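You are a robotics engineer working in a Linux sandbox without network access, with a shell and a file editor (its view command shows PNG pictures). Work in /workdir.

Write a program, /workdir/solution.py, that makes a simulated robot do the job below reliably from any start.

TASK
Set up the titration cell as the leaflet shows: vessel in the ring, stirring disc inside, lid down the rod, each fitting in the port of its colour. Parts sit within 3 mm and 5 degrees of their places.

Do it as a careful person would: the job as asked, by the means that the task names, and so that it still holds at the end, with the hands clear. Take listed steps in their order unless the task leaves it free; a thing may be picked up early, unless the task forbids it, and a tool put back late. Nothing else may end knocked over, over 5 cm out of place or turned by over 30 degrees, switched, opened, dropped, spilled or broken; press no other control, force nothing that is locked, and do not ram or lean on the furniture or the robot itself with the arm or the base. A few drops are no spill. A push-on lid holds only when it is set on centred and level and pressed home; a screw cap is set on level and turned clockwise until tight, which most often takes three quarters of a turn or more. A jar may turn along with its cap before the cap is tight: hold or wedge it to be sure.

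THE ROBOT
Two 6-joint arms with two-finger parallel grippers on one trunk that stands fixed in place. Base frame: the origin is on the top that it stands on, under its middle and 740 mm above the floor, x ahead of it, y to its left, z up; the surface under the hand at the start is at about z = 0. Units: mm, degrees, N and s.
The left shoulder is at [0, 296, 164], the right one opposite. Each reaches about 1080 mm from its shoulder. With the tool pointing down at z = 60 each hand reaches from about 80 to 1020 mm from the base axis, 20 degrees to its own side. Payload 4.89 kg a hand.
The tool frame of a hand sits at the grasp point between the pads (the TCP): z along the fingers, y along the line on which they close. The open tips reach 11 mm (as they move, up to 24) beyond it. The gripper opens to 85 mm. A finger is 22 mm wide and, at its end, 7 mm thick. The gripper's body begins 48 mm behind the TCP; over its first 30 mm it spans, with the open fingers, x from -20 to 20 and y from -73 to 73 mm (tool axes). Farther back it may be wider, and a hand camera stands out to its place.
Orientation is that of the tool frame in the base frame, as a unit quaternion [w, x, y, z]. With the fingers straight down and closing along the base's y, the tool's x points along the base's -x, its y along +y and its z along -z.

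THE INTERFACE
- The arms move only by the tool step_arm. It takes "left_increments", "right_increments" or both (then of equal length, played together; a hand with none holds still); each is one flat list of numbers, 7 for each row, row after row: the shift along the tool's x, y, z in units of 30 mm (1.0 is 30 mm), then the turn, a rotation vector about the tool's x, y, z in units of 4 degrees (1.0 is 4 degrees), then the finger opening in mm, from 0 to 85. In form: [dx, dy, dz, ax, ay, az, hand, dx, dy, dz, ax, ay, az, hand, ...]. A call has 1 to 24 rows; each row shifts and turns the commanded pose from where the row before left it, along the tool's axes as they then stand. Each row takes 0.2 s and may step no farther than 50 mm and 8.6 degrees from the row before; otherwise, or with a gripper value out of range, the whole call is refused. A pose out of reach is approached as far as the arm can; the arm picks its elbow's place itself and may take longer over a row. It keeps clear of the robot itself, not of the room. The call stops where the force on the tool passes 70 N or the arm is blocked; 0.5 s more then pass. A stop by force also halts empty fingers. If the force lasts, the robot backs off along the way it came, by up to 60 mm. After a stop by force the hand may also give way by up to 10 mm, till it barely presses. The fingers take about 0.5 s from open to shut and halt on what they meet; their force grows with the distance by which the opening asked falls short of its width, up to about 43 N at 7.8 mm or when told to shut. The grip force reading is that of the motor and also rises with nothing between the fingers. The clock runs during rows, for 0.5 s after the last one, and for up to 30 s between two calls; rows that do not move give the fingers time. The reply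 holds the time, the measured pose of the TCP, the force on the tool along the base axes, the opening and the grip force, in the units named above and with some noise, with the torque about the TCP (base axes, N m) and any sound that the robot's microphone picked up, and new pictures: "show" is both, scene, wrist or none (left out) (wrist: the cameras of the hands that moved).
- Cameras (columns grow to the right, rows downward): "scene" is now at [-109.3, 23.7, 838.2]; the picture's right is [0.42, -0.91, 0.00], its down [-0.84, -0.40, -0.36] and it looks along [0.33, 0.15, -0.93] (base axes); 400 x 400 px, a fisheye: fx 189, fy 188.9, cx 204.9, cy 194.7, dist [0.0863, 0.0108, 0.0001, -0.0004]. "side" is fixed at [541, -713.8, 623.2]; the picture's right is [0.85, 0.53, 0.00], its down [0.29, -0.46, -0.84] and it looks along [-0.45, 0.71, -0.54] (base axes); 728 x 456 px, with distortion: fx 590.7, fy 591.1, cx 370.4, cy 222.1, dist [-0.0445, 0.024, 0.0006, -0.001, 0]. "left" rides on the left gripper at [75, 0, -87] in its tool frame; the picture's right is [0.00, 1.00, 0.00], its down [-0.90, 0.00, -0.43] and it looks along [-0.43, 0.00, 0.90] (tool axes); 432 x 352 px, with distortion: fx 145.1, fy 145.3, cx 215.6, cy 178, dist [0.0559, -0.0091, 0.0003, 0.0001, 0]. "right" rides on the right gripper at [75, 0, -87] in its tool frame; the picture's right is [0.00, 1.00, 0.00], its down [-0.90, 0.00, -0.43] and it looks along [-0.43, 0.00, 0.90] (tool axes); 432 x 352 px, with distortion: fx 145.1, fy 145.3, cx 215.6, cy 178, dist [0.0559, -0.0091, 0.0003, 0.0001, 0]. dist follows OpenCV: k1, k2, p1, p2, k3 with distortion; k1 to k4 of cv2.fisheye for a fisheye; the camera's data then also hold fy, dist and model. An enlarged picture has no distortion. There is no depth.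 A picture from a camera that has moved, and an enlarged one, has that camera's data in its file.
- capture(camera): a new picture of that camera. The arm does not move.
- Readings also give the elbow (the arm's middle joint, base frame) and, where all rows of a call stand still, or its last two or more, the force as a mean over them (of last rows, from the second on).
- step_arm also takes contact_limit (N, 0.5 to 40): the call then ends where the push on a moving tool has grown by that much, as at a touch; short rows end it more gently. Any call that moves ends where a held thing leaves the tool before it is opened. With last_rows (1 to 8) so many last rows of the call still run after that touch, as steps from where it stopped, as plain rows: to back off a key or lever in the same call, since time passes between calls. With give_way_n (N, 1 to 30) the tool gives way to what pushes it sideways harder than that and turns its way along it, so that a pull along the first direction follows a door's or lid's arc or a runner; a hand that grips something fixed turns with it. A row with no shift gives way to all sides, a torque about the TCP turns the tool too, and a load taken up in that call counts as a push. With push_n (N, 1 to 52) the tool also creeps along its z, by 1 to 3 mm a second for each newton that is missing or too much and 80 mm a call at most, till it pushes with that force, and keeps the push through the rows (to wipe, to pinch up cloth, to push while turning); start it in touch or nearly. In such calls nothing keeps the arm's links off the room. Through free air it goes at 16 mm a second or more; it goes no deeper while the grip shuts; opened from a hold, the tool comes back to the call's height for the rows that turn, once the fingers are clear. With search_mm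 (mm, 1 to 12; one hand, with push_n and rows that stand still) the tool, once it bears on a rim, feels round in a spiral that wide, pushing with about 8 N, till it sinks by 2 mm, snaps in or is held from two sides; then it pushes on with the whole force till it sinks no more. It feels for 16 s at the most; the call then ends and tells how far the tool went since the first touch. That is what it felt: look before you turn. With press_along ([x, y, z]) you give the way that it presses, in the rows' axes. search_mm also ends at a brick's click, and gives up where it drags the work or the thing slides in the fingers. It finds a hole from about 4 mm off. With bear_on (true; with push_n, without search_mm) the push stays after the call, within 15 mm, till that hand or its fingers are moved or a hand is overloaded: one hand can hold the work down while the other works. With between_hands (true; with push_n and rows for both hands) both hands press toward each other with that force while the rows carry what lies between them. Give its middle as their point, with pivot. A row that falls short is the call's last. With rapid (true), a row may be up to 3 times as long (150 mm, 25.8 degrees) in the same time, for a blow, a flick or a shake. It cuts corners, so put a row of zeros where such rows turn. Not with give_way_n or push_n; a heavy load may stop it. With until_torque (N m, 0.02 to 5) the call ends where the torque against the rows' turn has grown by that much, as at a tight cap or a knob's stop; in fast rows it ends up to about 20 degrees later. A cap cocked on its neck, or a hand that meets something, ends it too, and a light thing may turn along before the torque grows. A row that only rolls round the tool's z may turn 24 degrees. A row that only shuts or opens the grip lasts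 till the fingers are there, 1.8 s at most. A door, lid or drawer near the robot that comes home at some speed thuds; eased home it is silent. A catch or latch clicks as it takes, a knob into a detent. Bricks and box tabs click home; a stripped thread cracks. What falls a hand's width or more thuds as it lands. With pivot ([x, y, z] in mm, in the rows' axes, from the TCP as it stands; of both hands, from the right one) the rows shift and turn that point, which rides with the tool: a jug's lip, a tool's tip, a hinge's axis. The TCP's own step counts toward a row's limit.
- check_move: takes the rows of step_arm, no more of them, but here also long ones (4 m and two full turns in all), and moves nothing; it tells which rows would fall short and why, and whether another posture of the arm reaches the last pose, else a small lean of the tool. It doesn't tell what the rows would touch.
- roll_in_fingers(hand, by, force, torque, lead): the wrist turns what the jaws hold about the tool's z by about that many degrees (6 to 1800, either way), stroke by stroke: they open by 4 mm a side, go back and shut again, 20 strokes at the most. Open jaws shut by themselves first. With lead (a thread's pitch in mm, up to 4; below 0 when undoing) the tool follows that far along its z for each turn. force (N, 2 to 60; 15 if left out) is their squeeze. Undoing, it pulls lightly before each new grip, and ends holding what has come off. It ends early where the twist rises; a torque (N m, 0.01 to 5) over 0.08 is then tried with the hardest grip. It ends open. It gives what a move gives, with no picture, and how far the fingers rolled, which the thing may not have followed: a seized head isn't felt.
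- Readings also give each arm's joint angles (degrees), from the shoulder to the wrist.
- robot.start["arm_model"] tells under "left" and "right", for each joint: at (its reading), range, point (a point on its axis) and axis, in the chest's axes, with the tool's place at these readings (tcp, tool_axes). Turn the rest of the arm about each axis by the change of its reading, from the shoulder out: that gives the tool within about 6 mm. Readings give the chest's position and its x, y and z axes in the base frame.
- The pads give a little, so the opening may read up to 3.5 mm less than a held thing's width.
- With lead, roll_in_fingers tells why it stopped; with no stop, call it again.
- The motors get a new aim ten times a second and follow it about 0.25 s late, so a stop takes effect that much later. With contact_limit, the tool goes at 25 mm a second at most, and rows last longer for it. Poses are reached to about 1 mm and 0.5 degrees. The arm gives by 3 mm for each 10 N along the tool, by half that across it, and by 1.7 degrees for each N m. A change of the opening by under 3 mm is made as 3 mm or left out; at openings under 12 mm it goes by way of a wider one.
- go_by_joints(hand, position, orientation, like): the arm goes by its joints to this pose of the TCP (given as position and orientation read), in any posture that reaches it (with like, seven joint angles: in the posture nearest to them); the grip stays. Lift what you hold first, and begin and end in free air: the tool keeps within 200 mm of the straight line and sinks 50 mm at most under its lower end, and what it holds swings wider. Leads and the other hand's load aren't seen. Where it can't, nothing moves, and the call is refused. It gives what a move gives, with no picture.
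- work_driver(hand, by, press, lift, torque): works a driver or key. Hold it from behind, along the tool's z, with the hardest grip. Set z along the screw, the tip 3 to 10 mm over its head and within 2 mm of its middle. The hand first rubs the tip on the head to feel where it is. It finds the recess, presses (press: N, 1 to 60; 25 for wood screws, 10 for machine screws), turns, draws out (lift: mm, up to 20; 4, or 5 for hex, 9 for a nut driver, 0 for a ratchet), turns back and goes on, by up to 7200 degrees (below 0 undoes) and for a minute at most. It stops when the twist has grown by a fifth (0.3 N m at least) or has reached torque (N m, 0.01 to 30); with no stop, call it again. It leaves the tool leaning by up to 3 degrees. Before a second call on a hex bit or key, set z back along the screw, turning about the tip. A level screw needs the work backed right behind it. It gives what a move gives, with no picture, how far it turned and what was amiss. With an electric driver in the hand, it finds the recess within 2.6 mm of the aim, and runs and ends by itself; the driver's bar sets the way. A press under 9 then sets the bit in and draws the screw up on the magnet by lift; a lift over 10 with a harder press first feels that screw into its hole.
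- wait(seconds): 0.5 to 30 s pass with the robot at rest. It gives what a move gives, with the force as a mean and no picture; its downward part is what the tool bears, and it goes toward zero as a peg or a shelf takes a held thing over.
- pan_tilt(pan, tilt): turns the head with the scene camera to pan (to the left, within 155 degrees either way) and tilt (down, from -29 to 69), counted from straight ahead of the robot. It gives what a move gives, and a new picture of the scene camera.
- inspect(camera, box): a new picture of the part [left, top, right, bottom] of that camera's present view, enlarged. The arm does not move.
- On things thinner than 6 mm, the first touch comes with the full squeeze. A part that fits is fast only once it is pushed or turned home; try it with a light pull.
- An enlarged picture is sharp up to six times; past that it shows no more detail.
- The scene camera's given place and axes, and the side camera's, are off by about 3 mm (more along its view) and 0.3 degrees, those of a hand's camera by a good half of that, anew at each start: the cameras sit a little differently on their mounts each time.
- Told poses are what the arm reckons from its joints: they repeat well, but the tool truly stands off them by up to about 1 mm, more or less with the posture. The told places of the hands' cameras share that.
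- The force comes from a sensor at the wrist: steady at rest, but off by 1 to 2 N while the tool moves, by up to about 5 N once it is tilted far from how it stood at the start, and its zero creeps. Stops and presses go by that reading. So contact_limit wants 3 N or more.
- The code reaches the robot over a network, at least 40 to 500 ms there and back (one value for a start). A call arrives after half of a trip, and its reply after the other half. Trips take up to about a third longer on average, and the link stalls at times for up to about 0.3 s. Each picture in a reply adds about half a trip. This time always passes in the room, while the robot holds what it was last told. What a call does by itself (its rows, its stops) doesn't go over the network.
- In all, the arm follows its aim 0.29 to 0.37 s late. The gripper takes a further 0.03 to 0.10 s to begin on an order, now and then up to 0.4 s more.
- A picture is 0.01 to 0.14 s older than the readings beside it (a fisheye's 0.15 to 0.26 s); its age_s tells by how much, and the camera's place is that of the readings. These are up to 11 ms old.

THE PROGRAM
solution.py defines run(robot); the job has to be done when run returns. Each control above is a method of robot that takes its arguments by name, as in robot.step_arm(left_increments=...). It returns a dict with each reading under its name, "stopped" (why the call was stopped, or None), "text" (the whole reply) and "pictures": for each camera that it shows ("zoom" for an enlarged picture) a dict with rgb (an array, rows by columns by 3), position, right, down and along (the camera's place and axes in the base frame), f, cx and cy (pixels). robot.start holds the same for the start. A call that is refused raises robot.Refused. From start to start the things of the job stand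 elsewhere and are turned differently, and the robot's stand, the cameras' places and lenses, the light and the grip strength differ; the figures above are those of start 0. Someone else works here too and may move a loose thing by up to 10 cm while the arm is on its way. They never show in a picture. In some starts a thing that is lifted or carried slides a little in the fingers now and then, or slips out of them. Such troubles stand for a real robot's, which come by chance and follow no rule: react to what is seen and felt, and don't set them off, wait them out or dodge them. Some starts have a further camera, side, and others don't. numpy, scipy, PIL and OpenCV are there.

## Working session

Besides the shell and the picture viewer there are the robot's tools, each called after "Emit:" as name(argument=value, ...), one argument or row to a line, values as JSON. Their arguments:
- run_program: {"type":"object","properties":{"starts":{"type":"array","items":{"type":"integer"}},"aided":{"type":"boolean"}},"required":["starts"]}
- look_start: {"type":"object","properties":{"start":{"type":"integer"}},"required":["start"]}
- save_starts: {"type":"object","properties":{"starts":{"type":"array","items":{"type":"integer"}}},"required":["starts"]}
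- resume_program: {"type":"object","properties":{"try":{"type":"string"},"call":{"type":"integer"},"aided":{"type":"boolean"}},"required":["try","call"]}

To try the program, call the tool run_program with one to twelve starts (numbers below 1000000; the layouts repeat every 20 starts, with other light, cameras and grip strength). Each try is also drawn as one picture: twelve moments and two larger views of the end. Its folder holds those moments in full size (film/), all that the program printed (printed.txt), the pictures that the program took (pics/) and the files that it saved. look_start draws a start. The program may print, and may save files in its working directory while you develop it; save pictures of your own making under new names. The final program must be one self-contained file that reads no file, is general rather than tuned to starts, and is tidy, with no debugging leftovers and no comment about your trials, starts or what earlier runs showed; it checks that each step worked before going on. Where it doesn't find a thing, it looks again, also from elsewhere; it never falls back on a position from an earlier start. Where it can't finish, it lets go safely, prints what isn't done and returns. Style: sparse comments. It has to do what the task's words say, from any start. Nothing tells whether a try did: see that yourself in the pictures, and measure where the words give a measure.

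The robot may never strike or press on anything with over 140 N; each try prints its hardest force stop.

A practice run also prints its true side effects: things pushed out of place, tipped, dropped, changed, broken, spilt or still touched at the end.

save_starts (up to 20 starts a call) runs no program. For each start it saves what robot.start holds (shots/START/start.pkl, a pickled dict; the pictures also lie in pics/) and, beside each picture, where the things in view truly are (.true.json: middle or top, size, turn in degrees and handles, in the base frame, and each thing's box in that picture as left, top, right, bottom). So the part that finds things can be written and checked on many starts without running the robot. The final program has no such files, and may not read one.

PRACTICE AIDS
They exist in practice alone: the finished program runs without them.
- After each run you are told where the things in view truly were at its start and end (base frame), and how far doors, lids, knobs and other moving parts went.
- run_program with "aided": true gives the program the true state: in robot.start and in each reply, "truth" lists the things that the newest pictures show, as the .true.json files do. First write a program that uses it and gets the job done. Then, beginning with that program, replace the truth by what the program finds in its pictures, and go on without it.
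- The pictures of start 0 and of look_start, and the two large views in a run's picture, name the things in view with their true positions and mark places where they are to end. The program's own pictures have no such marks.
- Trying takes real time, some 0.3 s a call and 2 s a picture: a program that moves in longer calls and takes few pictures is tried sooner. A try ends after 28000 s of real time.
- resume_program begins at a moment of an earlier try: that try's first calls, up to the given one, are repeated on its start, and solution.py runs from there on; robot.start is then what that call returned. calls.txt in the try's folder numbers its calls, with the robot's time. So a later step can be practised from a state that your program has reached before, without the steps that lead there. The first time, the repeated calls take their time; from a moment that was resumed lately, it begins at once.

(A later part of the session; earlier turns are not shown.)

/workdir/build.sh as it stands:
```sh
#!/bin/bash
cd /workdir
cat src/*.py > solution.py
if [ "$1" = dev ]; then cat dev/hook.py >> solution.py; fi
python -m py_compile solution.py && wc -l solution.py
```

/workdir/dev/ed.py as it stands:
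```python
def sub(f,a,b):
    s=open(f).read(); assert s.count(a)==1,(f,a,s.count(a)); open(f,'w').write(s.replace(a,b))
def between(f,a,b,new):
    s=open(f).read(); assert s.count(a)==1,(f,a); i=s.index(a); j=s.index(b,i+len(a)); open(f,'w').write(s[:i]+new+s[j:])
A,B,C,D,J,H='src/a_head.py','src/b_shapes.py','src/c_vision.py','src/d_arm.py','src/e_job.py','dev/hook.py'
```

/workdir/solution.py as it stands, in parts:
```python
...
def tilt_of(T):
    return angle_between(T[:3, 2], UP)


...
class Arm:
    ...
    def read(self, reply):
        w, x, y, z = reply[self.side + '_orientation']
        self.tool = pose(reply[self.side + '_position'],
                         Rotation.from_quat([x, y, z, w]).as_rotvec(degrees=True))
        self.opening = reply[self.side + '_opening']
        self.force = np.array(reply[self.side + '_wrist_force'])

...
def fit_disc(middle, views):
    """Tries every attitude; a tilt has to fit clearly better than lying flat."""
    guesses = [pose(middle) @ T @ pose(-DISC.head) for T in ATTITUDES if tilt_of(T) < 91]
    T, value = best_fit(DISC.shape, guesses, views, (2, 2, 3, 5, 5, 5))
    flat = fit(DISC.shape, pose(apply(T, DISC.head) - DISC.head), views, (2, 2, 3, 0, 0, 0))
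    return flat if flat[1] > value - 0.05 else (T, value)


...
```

```bash
cd /workdir && sed -n 400,770p src/e_job.py; cat dev/hook.py
```

```text
        for cost, tools in options:
            room = min(clearance(T, opening, points) for T in tools)
            cost += max(self.strain(arm, T) for T in tools) + max(0, 12 - room)
            if room > 1 and np.isfinite(cost):
                ranked.append((cost, tools))
        for _, tools in sorted(ranked, key=lambda option: option[0]):
            if arm.reaches(self.above(arm, tools[0]), *tools):
                return tools
        raise Trouble('there is no room for the hand')

    def seat_pose(self, part, held, turn):
        """The tool's pose with the part at its seat, or as near as the finger tips allow."""
        tool = self.cell @ part.seat @ rise(part.drop) @ spin(turn) @ inv(held)
        floor = LID_TOP + 1 if part in FITTINGS else 0
        return rise(max(0, floor - lowest_of_hand(tool, part.width))) @ tool

    def seat_turn(self, arm, part, held):
        """The turn about the seat's axis that suits the hand best, or None if none will do."""
        points = self.obstacles([part, VESSEL, LID], apply(self.cell, part.seat[:3, 3]))
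        opening, options = part.width + part.slack, []
        for turn in [0] if part is LID else range(0, 360, 15):
            tool = self.seat_pose(part, held, turn)
            room = min(clearance(rise(up) @ tool, opening, points) for up in (0, 20))
            cost = self.strain(arm, tool) + max(0, 8 - room)
            if room > 0.5 and np.isfinite(cost):
                options.append((cost, turn, tool))
        for _, turn, tool in sorted(options):
            if arm.reaches(rise(part.entry + 20) @ tool, tool):
                return turn

    def plan_grasp(self, arm, part, tray):
        """The tool's pose for taking the part, or None if there is no room."""
        T = self.sightings[part][0]
        skin = apply(T, part.shape.skin)
        points = np.vstack([self.obstacles([part], T[:3, 3]), skin])
        floor = T[2, 3] if in_rack(part, T) else max(skin[:, 2].min(), 0)
        options = []
        for held, cost in ways_to_hold(part, tilt_of(T)):
            tool = T @ inv(held)
            if np.isinf(self.strain(arm, tool)):
                continue
            tool = kept_off(tool, (part.width, part.gape), floor, tray)
            tool = tool @ pose((0, (inv(tool) @ T)[1, 3], 0))
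            held = inv(tool) @ T
            bite = part.bite(held)
            room = min(clearance(tool @ rise(-back), part.gape, points) for back in (0, 20, 40))
            if bite > 3 and room > 1:
                cost += self.strain(arm, tool) + 0.8 * max(0, 7 - bite) + max(0, 7 - room)
                options.append((cost + 12 * askew(part, held), tool))
        for _, tool in sorted(options, key=lambda option: option[0])[:120]:
            before = tool @ rise(-STANDOFF)
            held = inv(tool) @ T
            if part is DISC or askew(part, held) or self.seat_turn(arm, part, held) is not None:
                if arm.reaches(self.above(arm, before), before, tool):
                    return tool

    def plan_tipping(self, arm):
        """A hold on the seated vessel that lets the camera look in, and a lift to tip it freely."""
        seat = self.cell @ VESSEL.seat
        points = self.obstacles([VESSEL], seat[:3, 3])
        options = []
        for turn, lift in itertools.product(range(0, 360, 15), (32, 52, 72)):
            hold = VESSEL.hold(turn, 25)
            tools = [seat @ hold @ rise(-back) for back in (STANDOFF, 20, 0)]
            tipped = [rise(lift) @ seat @ tipping(way, STEEPEST) @ hold for way in circle(1, 0, 8)]
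            room = min([clearance(T, VESSEL.gape, points) for T in tools]
                       + [clearance(T, VESSEL.width, points) for T in tipped])
            cost = max(self.strain(arm, T) for T in tools + tipped) + lift / 40
            if room > 5 and np.isfinite(cost):
                options.append((cost, lift, tools, tipped))
        for _, lift, tools, tipped in sorted(options, key=lambda option: option[0]):
            if arm.reaches(self.above(arm, tools[0]), *tools, *tipped):
                return tools[-1], lift
        raise Trouble('there is no way to tip the vessel')

    # ---------------------------------------------------------- handling

    def pick(self, part):
        arm, views = self.locate(part)
        T = self.sightings[part][0]
        tray = on_tray(T[:3, 3], 60, 3, views)
        if part is ELECTRODE:   # its own blue passes for the tray's
            tray = tray[distances(tray, apply(T, part.shape.skin)) > 6]
        tool = self.plan_grasp(arm, part, tray)
        if tool is None:
            return self.draw_out(arm, part, T, tray)
        shape, held = visible_shape(part, T), inv(tool) @ T
        arm.grip = part.gape
        self.approach(arm, tool @ rise(-STANDOFF))
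        view = arm.view(shape, T)
        if fit(shape, T, [view], (1.5, 1.5, 1, 2, 2, 1))[1] < 0.8 * SEEN:
            raise Trouble('it has been moved')
        T = fit(shape, T, views + [view], (1, 1, 1, 0, 0, 0))[0]
        if arm.go(T @ inv(held), 4, TOUCH):
            tips = [(0, y * (part.gape / 2 + 4), finger_reach(part.gape)) for y in (-1, 1)]
            arm.go(arm.tool @ rise(-1.5), touch=TOUCH)
            if part.bite(inv(arm.tool) @ T) < 3:
                self.blocked.append(apply(arm.tool, tips))
                arm.go(arm.aim @ rise(-STANDOFF), 10)
                raise Trouble('a finger met something')
        self.sightings[part] = []
        arm.take(part, T)
        self.sightings[part], self.blocked = [T], []
        self.homes.setdefault(part, T)
        arm.go(rise(part.entry + 8 if in_rack(part, T) else 25) @ arm.aim, 10)

    def draw_out(self, arm, part, T, tray):
        """Drags a small part that leaves the fingers no room into the open, under their tips."""
        if part in (VESSEL, LID) or in_rack(part, T):
            raise Trouble('there is no way to take hold of it')
        spots = apply(T, [part.head] if part is DISC else [part.head, -8 * UP])
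        points = self.obstacles([part], spots[0])
        shunned = np.vstack([points, tray]) if spots[0, 2] < TRAY_TOP + 3 else points
        ways = circle(45, 0, 24)
        way = ways[distances(spots[0] + ways, shunned).argmax()]
        tools = [pose(spot) @ spin(turn) @ pitch(180 + lean) @ rise(-finger_reach(0))
                 for spot in spots for turn in range(0, 360, 15) for lean in (0, 15, -15, 30, -30)]
        options = [(0, [rise(STANDOFF) @ tool, tool, pose(way) @ tool]) for tool in tools]
        over, tool, _ = self.easiest(arm, options, 0, points)
        arm.grip = 0.0
        self.approach(arm, over)
        arm.go(tool, 3, TOUCH)
        pressed = rise(-1.5) @ arm.tool
        arm.go(pressed, touch=15)
        arm.go(pose(way) @ pressed, 4, 15)
        self.sightings[part] = [pose(way / 2) @ T]

    def set_down(self, arm, goal):
        """Lowers the hand to about the goal, till it or its load bears, and lets go."""
        part = arm.part
        self.approach(arm, rise(12) @ goal)
        arm.go(rise(-10) @ goal, 2, TOUCH)
        arm.go(rise(0.5) @ arm.tool)
        self.sightings[part] = [arm.tool @ arm.held]
        arm.release(part.gape)
        arm.go(arm.aim @ rise(-STANDOFF), 10)

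    def free_spot(self, arm):
        """A bare place on the tray that the hand reaches with its fingers upright."""
        home = self.homes[VESSEL][:3, 3]
        views = self.survey(arm, arm.sign * (home[1] - np.array([120, 0])))
        spots, points = on_tray(home, 200, 10, views, margin=28), self.obstacles([arm.part])
        arm.mind(points)
        if not len(spots):   # the load may block the view
            return np.r_[home[:2], TRAY_TOP]
        room = distances(spots[:, :2], points[:, :2])
        away = norm(spots[:, :2] - arm.foot, axis=1)
        return spots[np.argmax(np.minimum(room, 80) - 3 * np.abs(away - np.clip(away, 265, 740)))]

    def lay_flat(self, arm):
        """Lays a part that is held askew on the tray, so that it can be taken afresh."""
        part, spot = arm.part, self.free_spot(arm)
        options = []
        for heading in range(0, 360, 15):
            tool = spin(heading) @ DOWN @ pitch(-np.clip(off_flat(part, arm.held), -42, 42))
            tool = pose((*spot[:2] - apply(tool @ arm.held, part.head)[:2], 0)) @ tool
            tool = rise(spot[2] - arm.lowest(tool)) @ tool
            retake = min(self.strain(arm, tool @ arm.held @ part.hold(turn, lean))
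                         for turn in range(0, 360, 15) for lean in (45, -45))
            options.append((min(retake, 20), [rise(up) @ tool for up in (50, 25, 0)]))
        self.set_down(arm, self.easiest(arm, options, part.gape, self.obstacles([part], spot))[-1])

    def lower(self, arm, part, goal):
        """Lowers the part until it bears; tells how far it stayed above its seat."""
        if part is DISC:
            arm.go(goal, 2, TOUCH)
        elif arm.go(rise(1.5) @ goal, 2, 14):
            if part is PLUG:
                arm.press(25)
        elif not arm.go(rise(-7) @ goal, 1, 4):
            raise Trouble('its seat is not under it')
        return arm.tool[2, 3] - goal[2, 3]

    def insert(self, arm, part):
        self.travel(arm, arm.upright(arm.aim[:3, 3], np.clip(arm.roll_at(arm.aim), -150, 150)))
        self.sight_load(arm)
        if askew(part, arm.held):
            return self.lay_flat(arm)
        turn = self.seat_turn(arm, part, arm.held)
        roll = 0 if turn is None else arm.roll_at(self.seat_pose(part, arm.held, turn))
        self.find_cell(arm, np.clip(roll, -135, 135))
        turn = self.seat_turn(arm, part, arm.held)
        if turn is None:
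            self.put_back(arm)
            raise Trouble('it could not be brought to its seat as it was held')
        goal = self.seat_pose(part, arm.held, turn)
        hover = rise(part.entry - part.drop + 7)
        self.approach(arm, hover @ goal)
        self.sight_load(arm)
        shape = self.cell_shape()
        view = arm.view(shape, self.cell)
        if view.shows(shape, self.cell):
            if fit(shape, self.cell, [view], (1.5, 1.5, 0, 0, 0, 1))[1] < 0.7 * SEEN:
                raise Trouble('the stand has been moved')
            self.cell = fit(shape, self.cell, [view], (0.6, 0.6, 0, 0, 0, 0.3))[0]
        goal = self.seat_pose(part, arm.held, turn)
        arm.go(hover @ goal, 2, TOUCH)
        self.seat_load(arm, goal)

    def seat_load(self, arm, goal):
        """Lowers the load into its seat, feeling for it if need be, and lets go."""
        part = arm.part
        near_enough = {DISC: 10, LID: 4, PLUG: 10}.get(part, 7)
        searches = [] if part is DISC else [0, 4]
        while self.lower(arm, part, goal) > near_enough:
            if not searches and part is PLUG:
                break   # lifted again, a wedged plug would take the lid along
            if not searches:
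                raise Trouble('it does not go into its seat')
            arm.press(8, searches.pop(0))
            goal[:2, 3] = arm.tool[:2, 3]
        self.ceiling = max(self.ceiling, part.seat[2, 3] + part.top + 15)
        self.holds[part] = arm, arm.held
        arm.release(part.width + part.slack)
        if part is DISC:
            self.shed_disc(arm)
            self.disc_inside = True
        arm.go(arm.aim @ rise(-35), 8)

    def shed_disc(self, arm):
        """Draws the fingers in from the vessel's wall, and feels that the disc has left them."""
        for _ in range(4):
            arm.set_grip(15)
            if arm.opening < 18:
                return
            arm.go(rise(7) @ arm.aim, 4)
            arm.set_grip(DISC.width + DISC.slack)

    def unseat(self, arm, part, tool):
        """Takes hold of a part that is in its seat."""
        arm.grip = part.gape
        self.approach(arm, tool @ rise(-STANDOFF))
        if arm.go(tool, 4, TOUCH):
            raise Trouble(f'a finger met the {part.name}')
        arm.take(part, self.cell @ part.seat)
        del self.seated[self.seated.index(part):]

    def reopen(self):
        """Takes the lid off as it was put on, with the plug in it, and lays it back."""
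        arm, held = self.holds[LID]
        self.find_cell(self.use(arm))
        self.unseat(arm, LID, self.cell @ LID.seat @ inv(held))
        self.seated.remove(DISC)
        self.sightings[PLUG], self.sightings[LID] = [], [self.homes[LID]]
        self.put_back(arm)

    def centre_disc(self, arm):
        """Lifts the vessel, coaxes the disc to the middle of its floor, and sets it back."""
        tool, lift = self.plan_tipping(arm)
        self.unseat(arm, VESSEL, tool)
        arm.go(rise(lift) @ arm.aim, 10)
        self.coax_disc(arm)
        goal = self.cell @ VESSEL.seat @ inv(arm.held)
        arm.go(rise(VESSEL.entry + 7) @ goal, 4, TOUCH)
        self.seat_load(arm, goal)

    def coax_disc(self, arm):
        """Tips the vessel in short pulses, each steeper or flatter as the last slide tells."""
        angle, last = 15, None
        for count in range(40):
            views = self.sight_load(arm)
            offset = disc_in(arm.tool @ arm.held, views)
            if offset is None:
                # Standing on its edge, it topples when it is made to run against the wall.
                arm.rock(tipping(spin(137 * count)[:3, 0], STEEPEST), dwell=3)
                angle, last = 15, None
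                continue
            place = offset[:2, 3]
            if norm(place) < 1:
                return
            slide = 2 if last is None else np.clip((last - place) @ unit(last), 0, 5)
            angle = np.clip(angle + min(0.85 * norm(place), 3) - slide, 10, STEEPEST)
            arm.rock(tipping((*-place, 0), angle))
            last = place

    def put_back(self, arm):
        self.set_down(arm, self.sightings[arm.part][0] @ inv(arm.held))

    def press_home(self, arm, part, height):
        """Presses on the top of a fitting with the shut fingers."""
        top = apply(self.cell @ part.seat, (part.top + finger_reach(0)) * UP)
        options = [(0, [arm.upright(top, roll)]) for roll in range(-150, 151, 15)]
        tool = self.easiest(arm, options, 0, self.obstacles([part, VESSEL, LID], top))[0]
        arm.grip = 0.0
        self.approach(arm, rise(height + 8) @ tool)
        arm.go(rise(-5) @ tool, 2, TOUCH)
        arm.press(45 if part is PLUG else 20)
        arm.go(rise(30) @ arm.aim, 10)
        arm.set_grip(60)

    def confirm(self, arm, part, offset):
        """Whether the part is in its seat; a fitting that stands proud is pressed home."""
        centred = norm(offset[:2, 3]) < 3.5 and tilt_of(offset) < 6
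        if centred and part in FITTINGS and (part is PLUG or offset[2, 3] > 2):
            self.press_home(arm, part, offset[2, 3])
            offset = self.offset_from_seat(arm, part)
            if offset is None or offset[2, 3] > 3:
                raise Trouble('it does not go home')
        self.sightings[part] = [self.cell @ part.seat @ offset]
        return centred and offset[2, 3] < 3

    def settle_disc(self, arm, offset):
        """The disc falls the last of its way and may bounce aside; then it is brought back."""
        self.disc_centred = offset is not None and norm(offset[:2, 3]) < 2
        if self.disc_centred or self.coaxings >= 4:
            return self.seated.append(DISC)
        self.coaxings += 1
        self.centre_disc(arm)

    def recheck_disc(self, arm):
        """Pushing the plug in may jolt the disc aside; then the lid has to come off again."""
        if self.disc_strayed(arm):
            self.disc_centred = False
            if self.coaxings < 3:
                self.coaxings += 1
                self.reopen()

    def advance(self, arm, part):
        """Does whichever stage is due for this part."""
        if arm.part:
            return self.insert(arm, part)
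        offset = self.offset_from_seat(arm, part) if part in self.homes else None
        if part is DISC and (offset is not None or self.disc_inside):
            self.settle_disc(arm, offset)
        elif offset is not None and self.confirm(arm, part, offset):
            self.seated.append(part)
            if part is PLUG:
                self.recheck_disc(arm)
        else:
            self.disc_inside = False
            self.pick(part)

    def assemble(self):
        for arm in (self.left, self.right):
            arm.go(rise(max(0, HIGH - arm.aim[2, 3])) @ arm.aim)
        self.use(self.left)
        stages = dict.fromkeys(PARTS, 0)
        while len(self.seated) < len(PARTS) and max(stages.values()) < 20:
            part = PARTS[len(self.seated)]
            stages[part] += 1
            try:
                self.advance(self.active, part)
            except (Trouble, self.refused) as trouble:
                print(f'{part.name}: {trouble}')
                stages[part] += 7 * isinstance(trouble, Lost)

    def withdraw(self, arm):
        if arm.part:
            self.put_back(arm)
        self.park(arm)


def run(robot):
    job = Job(robot)
    for stage in (job.assemble, lambda: job.withdraw(job.left), lambda: job.withdraw(job.right)):
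        try:
            stage()
        except (Trouble, robot.Refused) as trouble:
            print(trouble)
    missing = [part.name for part in PARTS
               if part not in job.seated or (part is DISC and not job.disc_centred)]
    print('Not done: ' + ', '.join(missing) if missing else 'The cell is set up.')


# ---- development logging (not part of the final program)
import pickle as _pickle, sys as _sys, time as _time, traceback as _tb
np.set_printoptions(precision=1, suppress=True, linewidth=170)
_LOG = {'views': [], 'fits': []}
_STATE = {'truth': {}, 'time': 0, 'n': 0, 'calls': 0, 'text': ''}
def _vec(T): return np.r_[T[:3, 3], turn_of(T)]
_print, _TXT = print, open('log.txt', 'w')
def _say(*a): _print(f"[{_STATE['calls']:3d} {_STATE['time']:5.0f}]", *a, file=_TXT, flush=True)
def print(*a): _print(*a); _print(*a, file=_TXT, flush=True)
_view_init = View.__init__
def _init(self, picture, arm):
    _view_init(self, picture, arm)
    self.raw = picture['rgb']; self.n = len(_LOG['views'])
    _LOG['views'].append(dict(picture={k: v for k, v in picture.items() if k != 'rgb'}, png=cv2.imencode('.png', picture['rgb'])[1],
        correction=arm.correction, white=arm.white, tool=arm.tool, opening=arm.opening, part=arm.part and arm.part.name, held=arm.held,
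        side=arm.side, caller=[f.name for f in _tb.extract_stack()[-6:-1]], call=_STATE['calls']))
View.__init__ = _init
_fit = fit
def fit(shape, T, views, spread, frame=None):
    F, g = _fit(shape, T, views, spread, frame)
    who = _sys._getframe(1)
    while who.f_code.co_name.startswith('<') or who.f_code.co_name in ('best_fit', 'fit_standing', 'fit_loose'): who = who.f_back
    name = who.f_code.co_name
    _LOG['fits'].append(dict(who=name, shape=(shape.walls, shape.rings, shape.paint, shape.middle, shape.hiders, shape.mouth), T0=T, T=F, g=g, spread=spread, frame=frame,
        views=[v.n for v in views], cameras=[v.camera for v in views], load=[bool(v.load and v.load[0] is shape) for v in views]))
    d = inv(frame) @ F @ inv(T) @ frame if frame is not None else None
    if name == 'sight_load' and who.f_back.f_code.co_name == 'coax_disc': pass
    elif name not in ('scan', 'cell_guesses', 'calibrate', 'offset_from_seat', 'disc_in', '_disc_in', 'disc_on', 'fit_disc', 'fit_fallen') and not (name == 'locate' and shape is DISC.shape):
        _say(f"  fit#{len(_LOG['fits'])-1} {name} v{[v.n for v in views]} g{g:.2f}", 'at', F[:3, 3], f'tilt {tilt_of(F):.1f} hd {heading_of(F):.1f}', 'moved',
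             _vec(d) if d is not None else apply(F, shape.middle) - apply(T, shape.middle))
    return F, g
def _wrap(cls, name, show):
    old = getattr(cls, name)
    def new(self, *a, **k):
        t = _time.process_time()
        r = old(self, *a, **k)
        s = show(self, r, *a, **k)
        if s is not None: _say(name, s, f'({_time.process_time()-t:.1f}s)')
        return r
    setattr(cls, name, new)
_wrap(Job, 'calibrate', lambda s, r, arm: f'{arm.side} {_vec(arm.correction).round(2).tolist()} cell {_vec(s.cell)}')
_wrap(Job, 'scan', lambda s, r, part, views, fallen: f'{part.name} {fallen} ' + ' '.join(f"{T[:3,3]} g{([f['g'] for f in _LOG['fits'] if f['T'] is T]+[0])[0]:.2f}" for T in r))
_wrap(Job, 'locate', lambda s, r, part: f'{part.name} {_vec(s.sightings[part][0])} g{max(f["g"] for f in _LOG["fits"] if f["views"] == [v.n for v in r[1]]):.2f} #{len(_LOG["fits"])-1}')
_wrap(Job, 'plan_grasp', lambda s, r, arm, part, tray: 'NONE' if r is None else f'{part.name} bite {part.bite(inv(r) @ s.sightings[part][0])} tool {r[:3,3]} tilt {angle_between(r[:3,2],-UP):.0f} lean {angle_between(r[:3,2],-s.sightings[part][0][:3,2]):.0f} roll {arm.roll_at(r):.0f} swing {arm.swing_at(r):.0f}/{arm.swing_limit:.0f}')
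_wrap(Job, 'lower', lambda s, r, arm, part, goal: f'{part.name} left {r:.1f} xy {arm.tool[:2,3]-goal[:2,3]} F {_STATE.get(arm.side)}')
_wrap(Job, 'offset_from_seat', lambda s, r, arm, part: f'{part.name} {None if r is None else _vec(r)} g{max(f["g"] for f in _LOG["fits"][-7:] if f["who"] in ("offset_from_seat", "disc_in", "disc_on")):.2f} #{len(_LOG["fits"])-1}')
_wrap(Arm, 'take', lambda s, r, part, T: f'{part.name} opening {s.opening} held {_vec(s.held)}')
_wrap(Arm, 'play', lambda s, r, rows, **k: f'{r[:70].replace("the force on the tool changed by as much","TOUCH")} {({a: b for a, b in k.items() if a != "press_along"})} at {s.tool[:3,3]} F {_STATE.get(s.side)}' if r else None)
_wrap(Job, 'plan_tipping', lambda s, r, arm: f'lift {r[1]} roll {arm.roll_at(r[0]):.0f} dir {r[0][:3,2]}')
_wrap(Arm, 'rock', lambda s, r, far, dwell=0: f'{norm(turn_of(far)):.1f} dwell {dwell} from {_STATE.get("disc")}')
_disc_in = disc_in
def disc_in(*a):
    o = _disc_in(*a); _STATE['disc'] = (None if o is None else o[:3, 3], round(max(f['g'] for f in _LOG['fits'][-7:]), 2), len(_LOG['views']) - 1); return o
_wrap(Job, 'disc_strayed', lambda s, r, arm: (lambda F: f"{r} {(F[0]['T'][:3,3] - apply(s.cell, DISC.seat[:3,3]))} g{F[0]['g']:.2f}/{max([f['g'] for f in F if norm(f['T'][:3,3]-F[0]['T'][:3,3]) > 3], default=0):.2f} #{[i for i, f in enumerate(_LOG['fits']) if f is F[0]][0]} cell {s.cell[:2,3]} truth {[_STATE['truth'].get(n, [0])[0] for n in ('stirring disc', 'titration vessel')]}")(sorted(_LOG['fits'][-7:], key=lambda f: -f['g'])))
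_wrap(Job, 'shows_cell', lambda s, r, shape, T, views: None if r else f'NO {_vec(T)} g{[round(grade(shape, T, [v]), 2) for v in views]} rod {grade(POST.behind(shape.walls + shape.hiders), T, views):.2f} v{[v.n for v in views]}')
_wrap(Job, 'coax_disc', lambda s, r, arm: f'{_STATE.get("disc")}')
_wrap(Job, 'easiest', lambda s, r, arm, *a: f'{r[-1][:3,3]} tilt {angle_between(r[-1][:3,2],-UP):.0f} roll {arm.roll_at(r[-1]):.0f}')
_wrap(Job, 'free_spot', lambda s, r, arm: str(r))
_wrap(Arm, 'release', lambda s, r, o: f'{o} -> {s.opening}')
_wrap(Arm, 'reaches', lambda s, r, *p: None if r else _STATE['text'][:200].replace('\n', ' '))
_wrap(Arm, '__init__', lambda s, r, *a: _STATE.setdefault('arms', []).append(s))
class _Spy:
    def __init__(self, robot): self._robot = robot; self.start = robot.start; self.Refused = robot.Refused
    def __getattr__(self, name):
        def call(**k):
            if _STATE['time'] > 1300 + _STATE.setdefault('t0', self.start.get('time', 0)): raise SystemError('dev time limit')
            r = getattr(self._robot, name)(**k)
            _STATE['calls'] += 1; _STATE['time'] = r.get('time', _STATE['time']); _STATE['text'] = r.get('text') or ''
            for side in ('left', 'right'):
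                if side + '_wrist_force' in r: _STATE[side] = r[side + '_wrist_force']
            for line in (r.get('text') or '').split('\n'):
                if line.startswith(('sound', 'heard')): _say('SOUND', line)
                if 'out of reach' in line and name == 'step_arm': _say('SHORT', line[:170])
            t = r.get('truth')
            if t:
                for x in (t['things'] if isinstance(t, dict) else t):
                    c = np.array(x['centre'], float); tag = 'base'
                    for arm in _STATE.get('arms', []):
                        if arm.part and arm.part.name in x['name'] and arm.side + '_position' in r:
                            w, i, j, k_ = r[arm.side + '_orientation']
                            c = Rotation.from_quat([i, j, k_, w]).inv().apply(c - r[arm.side + '_position']); tag = 'HAND'
                        elif arm.part and arm.part.name in x['name']: tag = None
                    if tag is None: continue
                    old = _STATE['truth'].get(x['name'])
                    if old is None or old[2] != tag or norm(old[0] - c) > 1.6 or abs(old[1] - x['tilt']) > 1.5:
                        if old is not None: _say('      truth', x['name'], tag, c, x['yaw'], x['tilt'])
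                        _STATE['truth'][x['name']] = (c, x['tilt'], tag)
            return r
        return call
_run = run
def run(robot):
    try: _run(_Spy(robot))
    except SystemError as e: print(e)
    finally:
        _pickle.dump(_LOG, open('log.pkl', 'wb'))
        print('views', len(_LOG['views']), 'cpu', round(_time.process_time()))
```

```bash
cd /workdir && python - <<'E'
exec(open('dev/ed.py').read())
sub(J, '''    """Tries every attitude; a tilt has to fit clearly better than lying flat."""''', '''    """Tries every attitude; a slight tilt has to fit clearly better than lying flat."""''')
sub(J, '''    return flat if flat[1] > value - 0.05 else (T, value)
''', '''    margin = 0 if 20 < tilt_of(T) < 160 else 0.05
    return flat if flat[1] > value - margin else (T, value)
''')
E
./build.sh && awk 'length>100' solution.py; python -m pyflakes solution.py 2>&1 | head; cp -r src src_076; ./build.sh dev; cat dev/sum.py
```

```text
1559 solution.py
python3.13: No module named pyflakes
1657 solution.py
"""sum.py RUN...: short account of runs"""
import sys,glob,re
for a in sys.argv[1:]:
  for d in sorted(glob.glob(f'runs/{a}*')):
    print('==',d)
    for l in open((glob.glob(d+'/log.txt') or [d+'/printed.txt'])[0]):
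        l=l.rstrip()
        if not l.startswith('[') or 'SOUND' in l: print('  !!',l[:200])
        elif any(w in l for w in (' offset_from_seat ',' lower ',' coax_disc ',' disc_strayed ',' shows_cell ',' plan_tipping ')): print('  ',re.sub(r' \(\d.*s\)$','',l)[:150])
```

Emit:
run_program(
  starts=[131,134,120,127,151,121,129,128,136,123,135,137],
)

```text
start 131: the program ran to its end; ended at 612 s after 366 calls; force stops 0; side effects: none; picture: runs/076_start131/film.png
truly, at the start (base frame, mm): titration stand middle [225.0, -16.0, 80.0], turned 146.0 degrees; titration vessel middle [263.0, 278.0, 48.0], turned 78.0 degrees; stirring disc middle [188.0, 327.0, 10.0], turned 23.0 degrees; cell lid middle [188.0, 151.0, 22.0], turned -66.0 degrees; septum plug middle [207.0, -311.0, 76.0], turned -93.0 degrees; dosing tip middle [212.0, -227.0, 61.0], turned -93.0 degrees; platinum electrode middle [205.0, -353.0, 69.0], turned -93.0 degrees; drying tube middle [210.0, -269.0, 102.0], turned -93.0 degrees; titration cell leaflet middle [455.0, 0.0, 133.0], turned -97.0 degrees; lens wipe box middle [540.0, -510.0, 35.0], turned -97.0 degrees; fitting holder middle [205.0, -290.0, 37.0], turned -93.0 degrees; cell parts holder middle [209.0, 220.0, 4.0], turned -93.0 degrees
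truly, at the end (base frame, mm): titration stand middle [225.0, -16.0, 80.0], turned 146.0 degrees; titration vessel middle [233.0, -4.0, 86.0], turned 15.0 degrees; stirring disc middle [232.0, -4.0, 55.0], turned 64.0 degrees; cell lid middle [221.0, -22.0, 133.0], turned 147.0 degrees; septum plug middle [250.0, 0.0, 140.0], turned -111.0 degrees; dosing tip middle [229.0, 14.0, 125.0], turned 174.0 degrees; platinum electrode middle [236.0, -21.0, 133.0], turned -22.0 degrees; drying tube middle [215.0, -8.0, 166.0], turned -126.0 degrees; lens wipe box middle [540.0, -510.0, 35.0], turned -97.0 degrees
The cell is set up.
views 103 cpu 54

start 134: the program ran to its end; ended at 584 s after 359 calls; force stops 0; side effects: none; picture: runs/076_start134/film.png
truly, at the start (base frame, mm): titration stand middle [185.0, -19.0, 80.0], turned -172.0 degrees; titration vessel middle [268.0, 330.0, 48.0], turned 120.0 degrees; stirring disc middle [195.0, 288.0, 13.0], turned 50.0 degrees; cell lid middle [251.0, 161.0, 22.0], turned -106.0 degrees; septum plug middle [222.0, -263.0, 76.0], turned -101.0 degrees; dosing tip middle [238.0, -180.0, 61.0], turned -101.0 degrees; platinum electrode middle [213.0, -304.0, 69.0], turned -101.0 degrees; drying tube middle [230.0, -221.0, 102.0], turned -101.0 degrees; titration cell leaflet middle [456.0, 64.0, 133.0], turned -84.0 degrees; lens wipe box middle [540.0, -510.0, 35.0], turned -97.0 degrees
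truly, at the end (base frame, mm): titration stand middle [185.0, -19.0, 80.0], turned -172.0 degrees; titration vessel middle [184.0, -5.0, 86.0], turned 53.0 degrees; stirring disc middle [184.0, -4.0, 55.0], turned 63.0 degrees; cell lid middle [187.0, -27.0, 133.0], turned -173.0 degrees; septum plug middle [195.0, 8.0, 140.0], turned -112.0 degrees; dosing tip middle [170.0, 5.0, 125.0], turned -125.0 degrees; platinum electrode middle [198.0, -17.0, 133.0], turned -4.0 degrees; drying tube middle [173.0, -19.0, 166.0], turned -110.0 degrees; lens wipe box middle [540.0, -510.0, 35.0], turned -97.0 degrees
The cell is set up.
views 103 cpu 57

start 120: the program ran to its end; ended at 604 s after 360 calls; force stops 0; side effects: none; picture: runs/076_start120/film.png
truly, at the start (base frame, mm): titration stand middle [287.0, -49.0, 80.0], turned -96.0 degrees; titration vessel middle [302.0, 262.0, 48.0], turned -74.0 degrees; stirring disc middle [234.0, 328.0, 11.0], turned 167.0 degrees; cell lid middle [272.0, 139.0, 22.0], turned 152.0 degrees; septum plug middle [275.0, -266.0, 76.0], turned -76.0 degrees; dosing tip middle [254.0, -185.0, 61.0], turned -76.0 degrees; platinum electrode middle [285.0, -307.0, 69.0], turned -76.0 degrees; drying tube middle [264.0, -226.0, 102.0], turned -76.0 degrees; titration cell leaflet middle [546.0, 41.0, 133.0], turned -89.0 degrees; lens wipe box middle [590.0, -510.0, 35.0], turned -97.0 degrees; fitting holder middle [265.0, -247.0, 37.0], turned -76.0 degrees
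truly, at the end (base frame, mm): titration stand middle [287.0, -49.0, 80.0], turned -96.0 degrees; titration vessel middle [273.0, -48.0, 86.0], turned -124.0 degrees; stirring disc middle [273.0, -47.0, 55.0], turned -63.0 degrees; cell lid middle [294.0, -51.0, 133.0], turned -96.0 degrees; septum plug middle [262.0, -35.0, 140.0], turned -10.0 degrees; dosing tip middle [260.0, -60.0, 125.0], turned -66.0 degrees; platinum electrode middle [287.0, -37.0, 133.0], turned -66.0 degrees; drying tube middle [284.0, -62.0, 166.0], turned -7.0 degrees; lens wipe box middle [590.0, -510.0, 35.0], turned -97.0 degrees
The cell is set up.
views 103 cpu 57

start 127: the program ran to its end; ended at 491 s after 323 calls; force stops 0; side effects: none; picture: runs/076_start127/film.png
truly, at the start (base frame, mm): titration stand middle [307.0, -170.0, 80.0], turned 106.0 degrees; titration vessel middle [303.0, 218.0, 48.0], turned -102.0 degrees; stirring disc middle [239.0, 232.0, 13.0], turned -102.0 degrees; cell lid middle [294.0, 101.0, 22.0], turned 114.0 degrees; septum plug middle [307.0, -420.0, 76.0], turned -95.0 degrees; dosing tip middle [314.0, -336.0, 61.0], turned -95.0 degrees; platinum electrode middle [303.0, -462.0, 69.0], turned -95.0 degrees; drying tube middle [310.0, -378.0, 102.0], turned -95.0 degrees; titration cell leaflet middle [534.0, -131.0, 133.0], turned -85.0 degrees; lens wipe box middle [590.0, -610.0, 35.0], turned -97.0 degrees; fitting holder middle [305.0, -398.0, 37.0], turned -95.0 degrees
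truly, at the end (base frame, mm): titration stand middle [307.0, -170.0, 80.0], turned 106.0 degrees; titration vessel middle [321.0, -167.0, 86.0], turned -131.0 degrees; stirring disc middle [321.0, -167.0, 55.0], turned -128.0 degrees; cell lid middle [299.0, -173.0, 133.0], turned 105.0 degrees; septum plug middle [336.0, -176.0, 140.0], turned -4.0 degrees; dosing tip middle [329.0, -152.0, 125.0], turned 87.0 degrees; platinum electrode middle [311.0, -182.0, 133.0], turned -33.0 degrees; drying tube middle [305.0, -158.0, 166.0], turned 25.0 degrees; label tape roll middle [590.0, 390.0, 10.0], turned -90.0 degrees; titration cell leaflet middle [534.0, -131.0, 133.0], turned -85.0 degrees
The cell is set up.
views 95 cpu 48

start 151: the program ran to its end; ended at 572 s after 364 calls; force stops 0; side effects: none; picture: runs/076_start151/film.png
truly, at the start (base frame, mm): titration stand middle [225.0, -16.0, 80.0], turned 146.0 degrees; titration vessel middle [263.0, 278.0, 48.0], turned 78.0 degrees; stirring disc middle [188.0, 327.0, 10.0], turned 23.0 degrees; cell lid middle [188.0, 151.0, 22.0], turned -66.0 degrees; septum plug middle [207.0, -311.0, 76.0], turned -93.0 degrees; dosing tip middle [212.0, -227.0, 61.0], turned -93.0 degrees; platinum electrode middle [205.0, -353.0, 69.0], turned -93.0 degrees; drying tube middle [210.0, -269.0, 102.0], turned -93.0 degrees; lens wipe box middle [540.0, -510.0, 35.0], turned -97.0 degrees; titration cell leaflet middle [455.0, 0.0, 133.0], turned -97.0 degrees; fitting holder middle [205.0, -290.0, 37.0], turned -93.0 degrees
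truly, at the end (base frame, mm): titration stand middle [225.0, -16.0, 80.0], turned 146.0 degrees; titration vessel middle [233.0, -4.0, 86.0], turned 15.0 degrees; stirring disc middle [233.0, -4.0, 55.0], turned 53.0 degrees; cell lid middle [221.0, -22.0, 133.0], turned 147.0 degrees; septum plug middle [250.0, 0.0, 140.0], turned -126.0 degrees; dosing tip middle [229.0, 13.0, 125.0], turned 174.0 degrees; platinum electrode middle [236.0, -21.0, 133.0], turned -23.0 degrees; drying tube middle [215.0, -7.0, 166.0], turned -126.0 degrees; lens wipe box middle [540.0, -510.0, 35.0], turned -97.0 degrees
The cell is set up.
views 103 cpu 54

start 121: the program ran to its end; ended at 647 s after 379 calls; force stops 0; side effects: none; picture: runs/076_start121/film.png
truly, at the start (base frame, mm): titration stand middle [323.0, -80.0, 80.0], turned 44.0 degrees; titration vessel middle [375.0, 277.0, 46.0], turned 40.0 degrees; stirring disc middle [299.0, 222.0, 13.0], turned -88.0 degrees; cell lid middle [329.0, 117.0, 22.0], turned 52.0 degrees; septum plug middle [302.0, -312.0, 76.0], turned -88.0 degrees; dosing tip middle [298.0, -228.0, 61.0], turned -88.0 degrees; platinum electrode middle [303.0, -354.0, 69.0], turned -88.0 degrees; drying tube middle [300.0, -270.0, 102.0], turned -88.0 degrees; titration cell leaflet middle [550.0, -23.0, 133.0], turned -94.0 degrees; lens wipe box middle [640.0, -560.0, 35.0], turned -97.0 degrees; cell parts holder middle [339.0, 163.0, 4.0], turned -88.0 degrees
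truly, at the end (base frame, mm): titration stand middle [265.0, -72.0, 80.0], turned 39.0 degrees; titration vessel middle [275.0, -82.0, 86.0], turned -25.0 degrees; stirring disc middle [275.0, -82.0, 55.0], turned -100.0 degrees; cell lid middle [261.0, -65.0, 133.0], turned 40.0 degrees; septum plug middle [273.0, -99.0, 140.0], turned 12.0 degrees; dosing tip middle [292.0, -84.0, 125.0], turned -108.0 degrees; platinum electrode middle [257.0, -80.0, 133.0], turned -93.0 degrees; drying tube middle [277.0, -64.0, 166.0], turned -48.0 degrees
The cell is set up.
views 117 cpu 62

start 129: the program ran to its end; ended at 542 s after 358 calls; force stops 0; side effects: none; picture: runs/076_start129/film.png
truly, at the start (base frame, mm): titration stand middle [318.0, -27.0, 80.0], turned 105.0 degrees; titration vessel middle [224.0, 282.0, 48.0], turned 107.0 degrees; stirring disc middle [315.0, 264.0, 13.0], turned 12.0 degrees; cell lid middle [246.0, 150.0, 18.0], turned -105.0 degrees; septum plug middle [234.0, -249.0, 76.0], turned -90.0 degrees; dosing tip middle [235.0, -165.0, 61.0], turned -90.0 degrees; platinum electrode middle [234.0, -291.0, 69.0], turned -90.0 degrees; drying tube middle [234.0, -207.0, 102.0], turned -90.0 degrees; titration cell leaflet middle [532.0, 36.0, 133.0], turned -86.0 degrees; lens wipe box middle [590.0, -510.0, 35.0], turned -97.0 degrees; fitting holder middle [230.0, -228.0, 37.0], turned -90.0 degrees
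truly, at the end (base frame, mm): titration stand middle [318.0, -27.0, 80.0], turned 105.0 degrees; titration vessel middle [332.0, -23.0, 86.0], turned 92.0 degrees; stirring disc middle [332.0, -22.0, 55.0], turned 9.0 degrees; cell lid middle [311.0, -28.0, 133.0], turned 106.0 degrees; septum plug middle [347.0, -30.0, 140.0], turned -120.0 degrees; dosing tip middle [341.0, -6.0, 125.0], turned -45.0 degrees; platinum electrode middle [323.0, -37.0, 133.0], turned -67.0 degrees; drying tube middle [316.0, -13.0, 166.0], turned 1.0 degrees; lens wipe box middle [590.0, -510.0, 35.0], turned -97.0 degrees
lid: it slipped out of the fingers
The cell is set up.
views 106 cpu 56

start 128: the program ran to its end; ended at 530 s after 323 calls; force stops 0; side effects: none; picture: runs/076_start128/film.png
truly, at the start (base frame, mm): titration stand middle [335.0, 46.0, 80.0], turned -177.0 degrees; titration vessel middle [341.0, 409.0, 48.0], turned -105.0 degrees; stirring disc middle [277.0, 427.0, 13.0], turned -105.0 degrees; cell lid middle [337.0, 274.0, 22.0], turned 39.0 degrees; septum plug middle [317.0, -181.0, 76.0], turned -76.0 degrees; dosing tip middle [296.0, -99.0, 61.0], turned -76.0 degrees; platinum electrode middle [327.0, -221.0, 69.0], turned -76.0 degrees; drying tube middle [307.0, -140.0, 102.0], turned -76.0 degrees; titration cell leaflet middle [558.0, 166.0, 133.0], turned -97.0 degrees; fitting holder middle [308.0, -161.0, 37.0], turned -76.0 degrees; lens wipe box middle [640.0, -410.0, 35.0], turned -97.0 degrees; cell parts holder middle [298.0, 359.0, 4.0], turned -105.0 degrees
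truly, at the end (base frame, mm): titration stand middle [335.0, 46.0, 80.0], turned -177.0 degrees; titration vessel middle [336.0, 60.0, 86.0], turned -178.0 degrees; stirring disc middle [335.0, 60.0, 55.0], turned -165.0 degrees; cell lid middle [337.0, 39.0, 133.0], turned -179.0 degrees; septum plug middle [348.0, 73.0, 140.0], turned -104.0 degrees; dosing tip middle [323.0, 73.0, 125.0], turned -149.0 degrees; platinum electrode middle [349.0, 48.0, 133.0], turned -29.0 degrees; drying tube middle [324.0, 48.0, 166.0], turned -105.0 degrees; lens wipe box middle [640.0, -410.0, 35.0], turned -97.0 degrees; titration cell leaflet middle [558.0, 166.0, 133.0], turned -97.0 degrees
The cell is set up.
views 95 cpu 50

start 136: the program ran to its end; ended at 540 s after 328 calls; force stops 0; side effects: none; picture: runs/076_start136/film.png
truly, at the start (base frame, mm): titration stand middle [239.0, -67.0, 80.0], turned -68.0 degrees; titration vessel middle [330.0, 220.0, 48.0], turned -34.0 degrees; stirring disc middle [235.0, 211.0, 13.0], turned -89.0 degrees; cell lid middle [315.0, 83.0, 22.0], turned -172.0 degrees; septum plug middle [287.0, -311.0, 76.0], turned -90.0 degrees; dosing tip middle [286.0, -227.0, 61.0], turned -90.0 degrees; platinum electrode middle [287.0, -353.0, 69.0], turned -90.0 degrees; drying tube middle [286.0, -269.0, 102.0], turned -90.0 degrees; titration cell leaflet middle [510.0, -129.0, 133.0], turned -94.0 degrees; lens wipe box middle [590.0, -560.0, 35.0], turned -97.0 degrees; cell parts holder middle [274.0, 152.0, 4.0], turned -89.0 degrees; fitting holder middle [283.0, -290.0, 37.0], turned -90.0 degrees
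truly, at the end (base frame, mm): titration stand middle [239.0, -67.0, 80.0], turned -68.0 degrees; titration vessel middle [226.0, -73.0, 86.0], turned -42.0 degrees; stirring disc middle [227.0, -74.0, 55.0], turned -96.0 degrees; cell lid middle [247.0, -65.0, 133.0], turned -68.0 degrees; septum plug middle [211.0, -65.0, 140.0], turned 22.0 degrees; dosing tip middle [220.0, -89.0, 125.0], turned -35.0 degrees; platinum electrode middle [234.0, -56.0, 133.0], turned -37.0 degrees; drying tube middle [243.0, -79.0, 166.0], turned 22.0 degrees; label tape roll middle [590.0, 440.0, 10.0], turned -90.0 degrees
The cell is set up.
views 95 cpu 51

start 123: the program ran to its end; ended at 692 s after 360 calls; force stops 0; side effects: none; picture: runs/076_start123/film.png
truly, at the start (base frame, mm): titration stand middle [353.0, -49.0, 80.0], turned -113.0 degrees; titration vessel middle [376.0, 301.0, 46.0], turned -47.0 degrees; stirring disc middle [283.0, 251.0, 13.0], turned -92.0 degrees; cell lid middle [325.0, 118.0, 22.0], turned -80.0 degrees; septum plug middle [311.0, -348.0, 76.0], turned -115.0 degrees; dosing tip middle [347.0, -272.0, 61.0], turned -115.0 degrees; platinum electrode middle [293.0, -386.0, 69.0], turned -115.0 degrees; drying tube middle [329.0, -310.0, 102.0], turned -115.0 degrees; titration cell leaflet middle [590.0, -25.0, 133.0], turned -94.0 degrees; lens wipe box middle [640.0, -560.0, 35.0], turned -97.0 degrees; fitting holder middle [317.0, -327.0, 37.0], turned -115.0 degrees; cell parts holder middle [320.0, 190.0, 4.0], turned -92.0 degrees
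truly, at the end (base frame, mm): titration stand middle [353.0, -49.0, 80.0], turned -113.0 degrees; titration vessel middle [341.0, -43.0, 86.0], turned -101.0 degrees; stirring disc middle [341.0, -44.0, 55.0], turned -101.0 degrees; cell lid middle [360.0, -52.0, 133.0], turned -114.0 degrees; septum plug middle [335.0, -26.0, 140.0], turned -125.0 degrees; dosing tip middle [324.0, -49.0, 125.0], turned -95.0 degrees; platinum electrode middle [357.0, -36.0, 133.0], turned -94.0 degrees; drying tube middle [347.0, -59.0, 166.0], turned -49.0 degrees
The cell is set up.
views 107 cpu 52

start 135: the program ran to its end; ended at 575 s after 323 calls; force stops 0; side effects: none; picture: runs/076_start135/film.png
truly, at the start (base frame, mm): titration stand middle [342.0, 77.0, 80.0], turned 66.0 degrees; titration vessel middle [344.0, 412.0, 48.0], turned -33.0 degrees; stirring disc middle [272.0, 406.0, 13.0], turned -100.0 degrees; cell lid middle [371.0, 309.0, 22.0], turned -97.0 degrees; septum plug middle [349.0, -150.0, 76.0], turned -56.0 degrees; dosing tip middle [302.0, -80.0, 61.0], turned -56.0 degrees; platinum electrode middle [372.0, -184.0, 69.0], turned -56.0 degrees; drying tube middle [326.0, -115.0, 102.0], turned -56.0 degrees; titration cell leaflet middle [593.0, 28.0, 133.0], turned -87.0 degrees; cell parts holder middle [299.0, 340.0, 4.0], turned -100.0 degrees; lens wipe box middle [640.0, -410.0, 35.0], turned -97.0 degrees; fitting holder middle [334.0, -134.0, 37.0], turned -56.0 degrees
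truly, at the end (base frame, mm): titration stand middle [342.0, 77.0, 80.0], turned 66.0 degrees; titration vessel middle [355.0, 72.0, 86.0], turned -102.0 degrees; stirring disc middle [355.0, 72.0, 55.0], turned -154.0 degrees; cell lid middle [336.0, 81.0, 133.0], turned 67.0 degrees; septum plug middle [362.0, 56.0, 140.0], turned 12.0 degrees; dosing tip middle [371.0, 79.0, 125.0], turned -79.0 degrees; platinum electrode middle [339.0, 66.0, 133.0], turned -80.0 degrees; drying tube middle [349.0, 89.0, 166.0], turned -19.0 degrees; lens wipe box middle [640.0, -410.0, 35.0], turned -97.0 degrees
The cell is set up.
views 95 cpu 48

start 137: the program ran to its end; ended at 562 s after 324 calls; force stops 0; side effects: none; picture: runs/076_start137/film.png
truly, at the start (base frame, mm): titration stand middle [343.0, -114.0, 80.0], turned 70.0 degrees; titration vessel middle [346.0, 266.0, 48.0], turned 56.0 degrees; stirring disc middle [288.0, 183.0, 13.0], turned 112.0 degrees; cell lid middle [314.0, 80.0, 19.0], turned -155.0 degrees; septum plug middle [294.0, -369.0, 76.0], turned -84.0 degrees; dosing tip middle [285.0, -285.0, 61.0], turned -84.0 degrees; platinum electrode middle [299.0, -411.0, 69.0], turned -84.0 degrees; drying tube middle [289.0, -327.0, 102.0], turned -84.0 degrees; titration cell leaflet middle [569.0, -120.0, 133.0], turned -83.0 degrees; lens wipe box middle [640.0, -560.0, 35.0], turned -97.0 degrees
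truly, at the end (base frame, mm): titration stand middle [343.0, -114.0, 80.0], turned 70.0 degrees; titration vessel middle [357.0, -118.0, 86.0], turned 7.0 degrees; stirring disc middle [357.0, -118.0, 55.0], turned 89.0 degrees; cell lid middle [336.0, -111.0, 133.0], turned 70.0 degrees; septum plug middle [364.0, -134.0, 140.0], turned 1.0 degrees; dosing tip middle [372.0, -111.0, 125.0], turned 47.0 degrees; platinum electrode middle [340.0, -126.0, 133.0], turned -58.0 degrees; drying tube middle [349.0, -103.0, 166.0], turned 1.0 degrees
The cell is set up.
views 95 cpu 50
```

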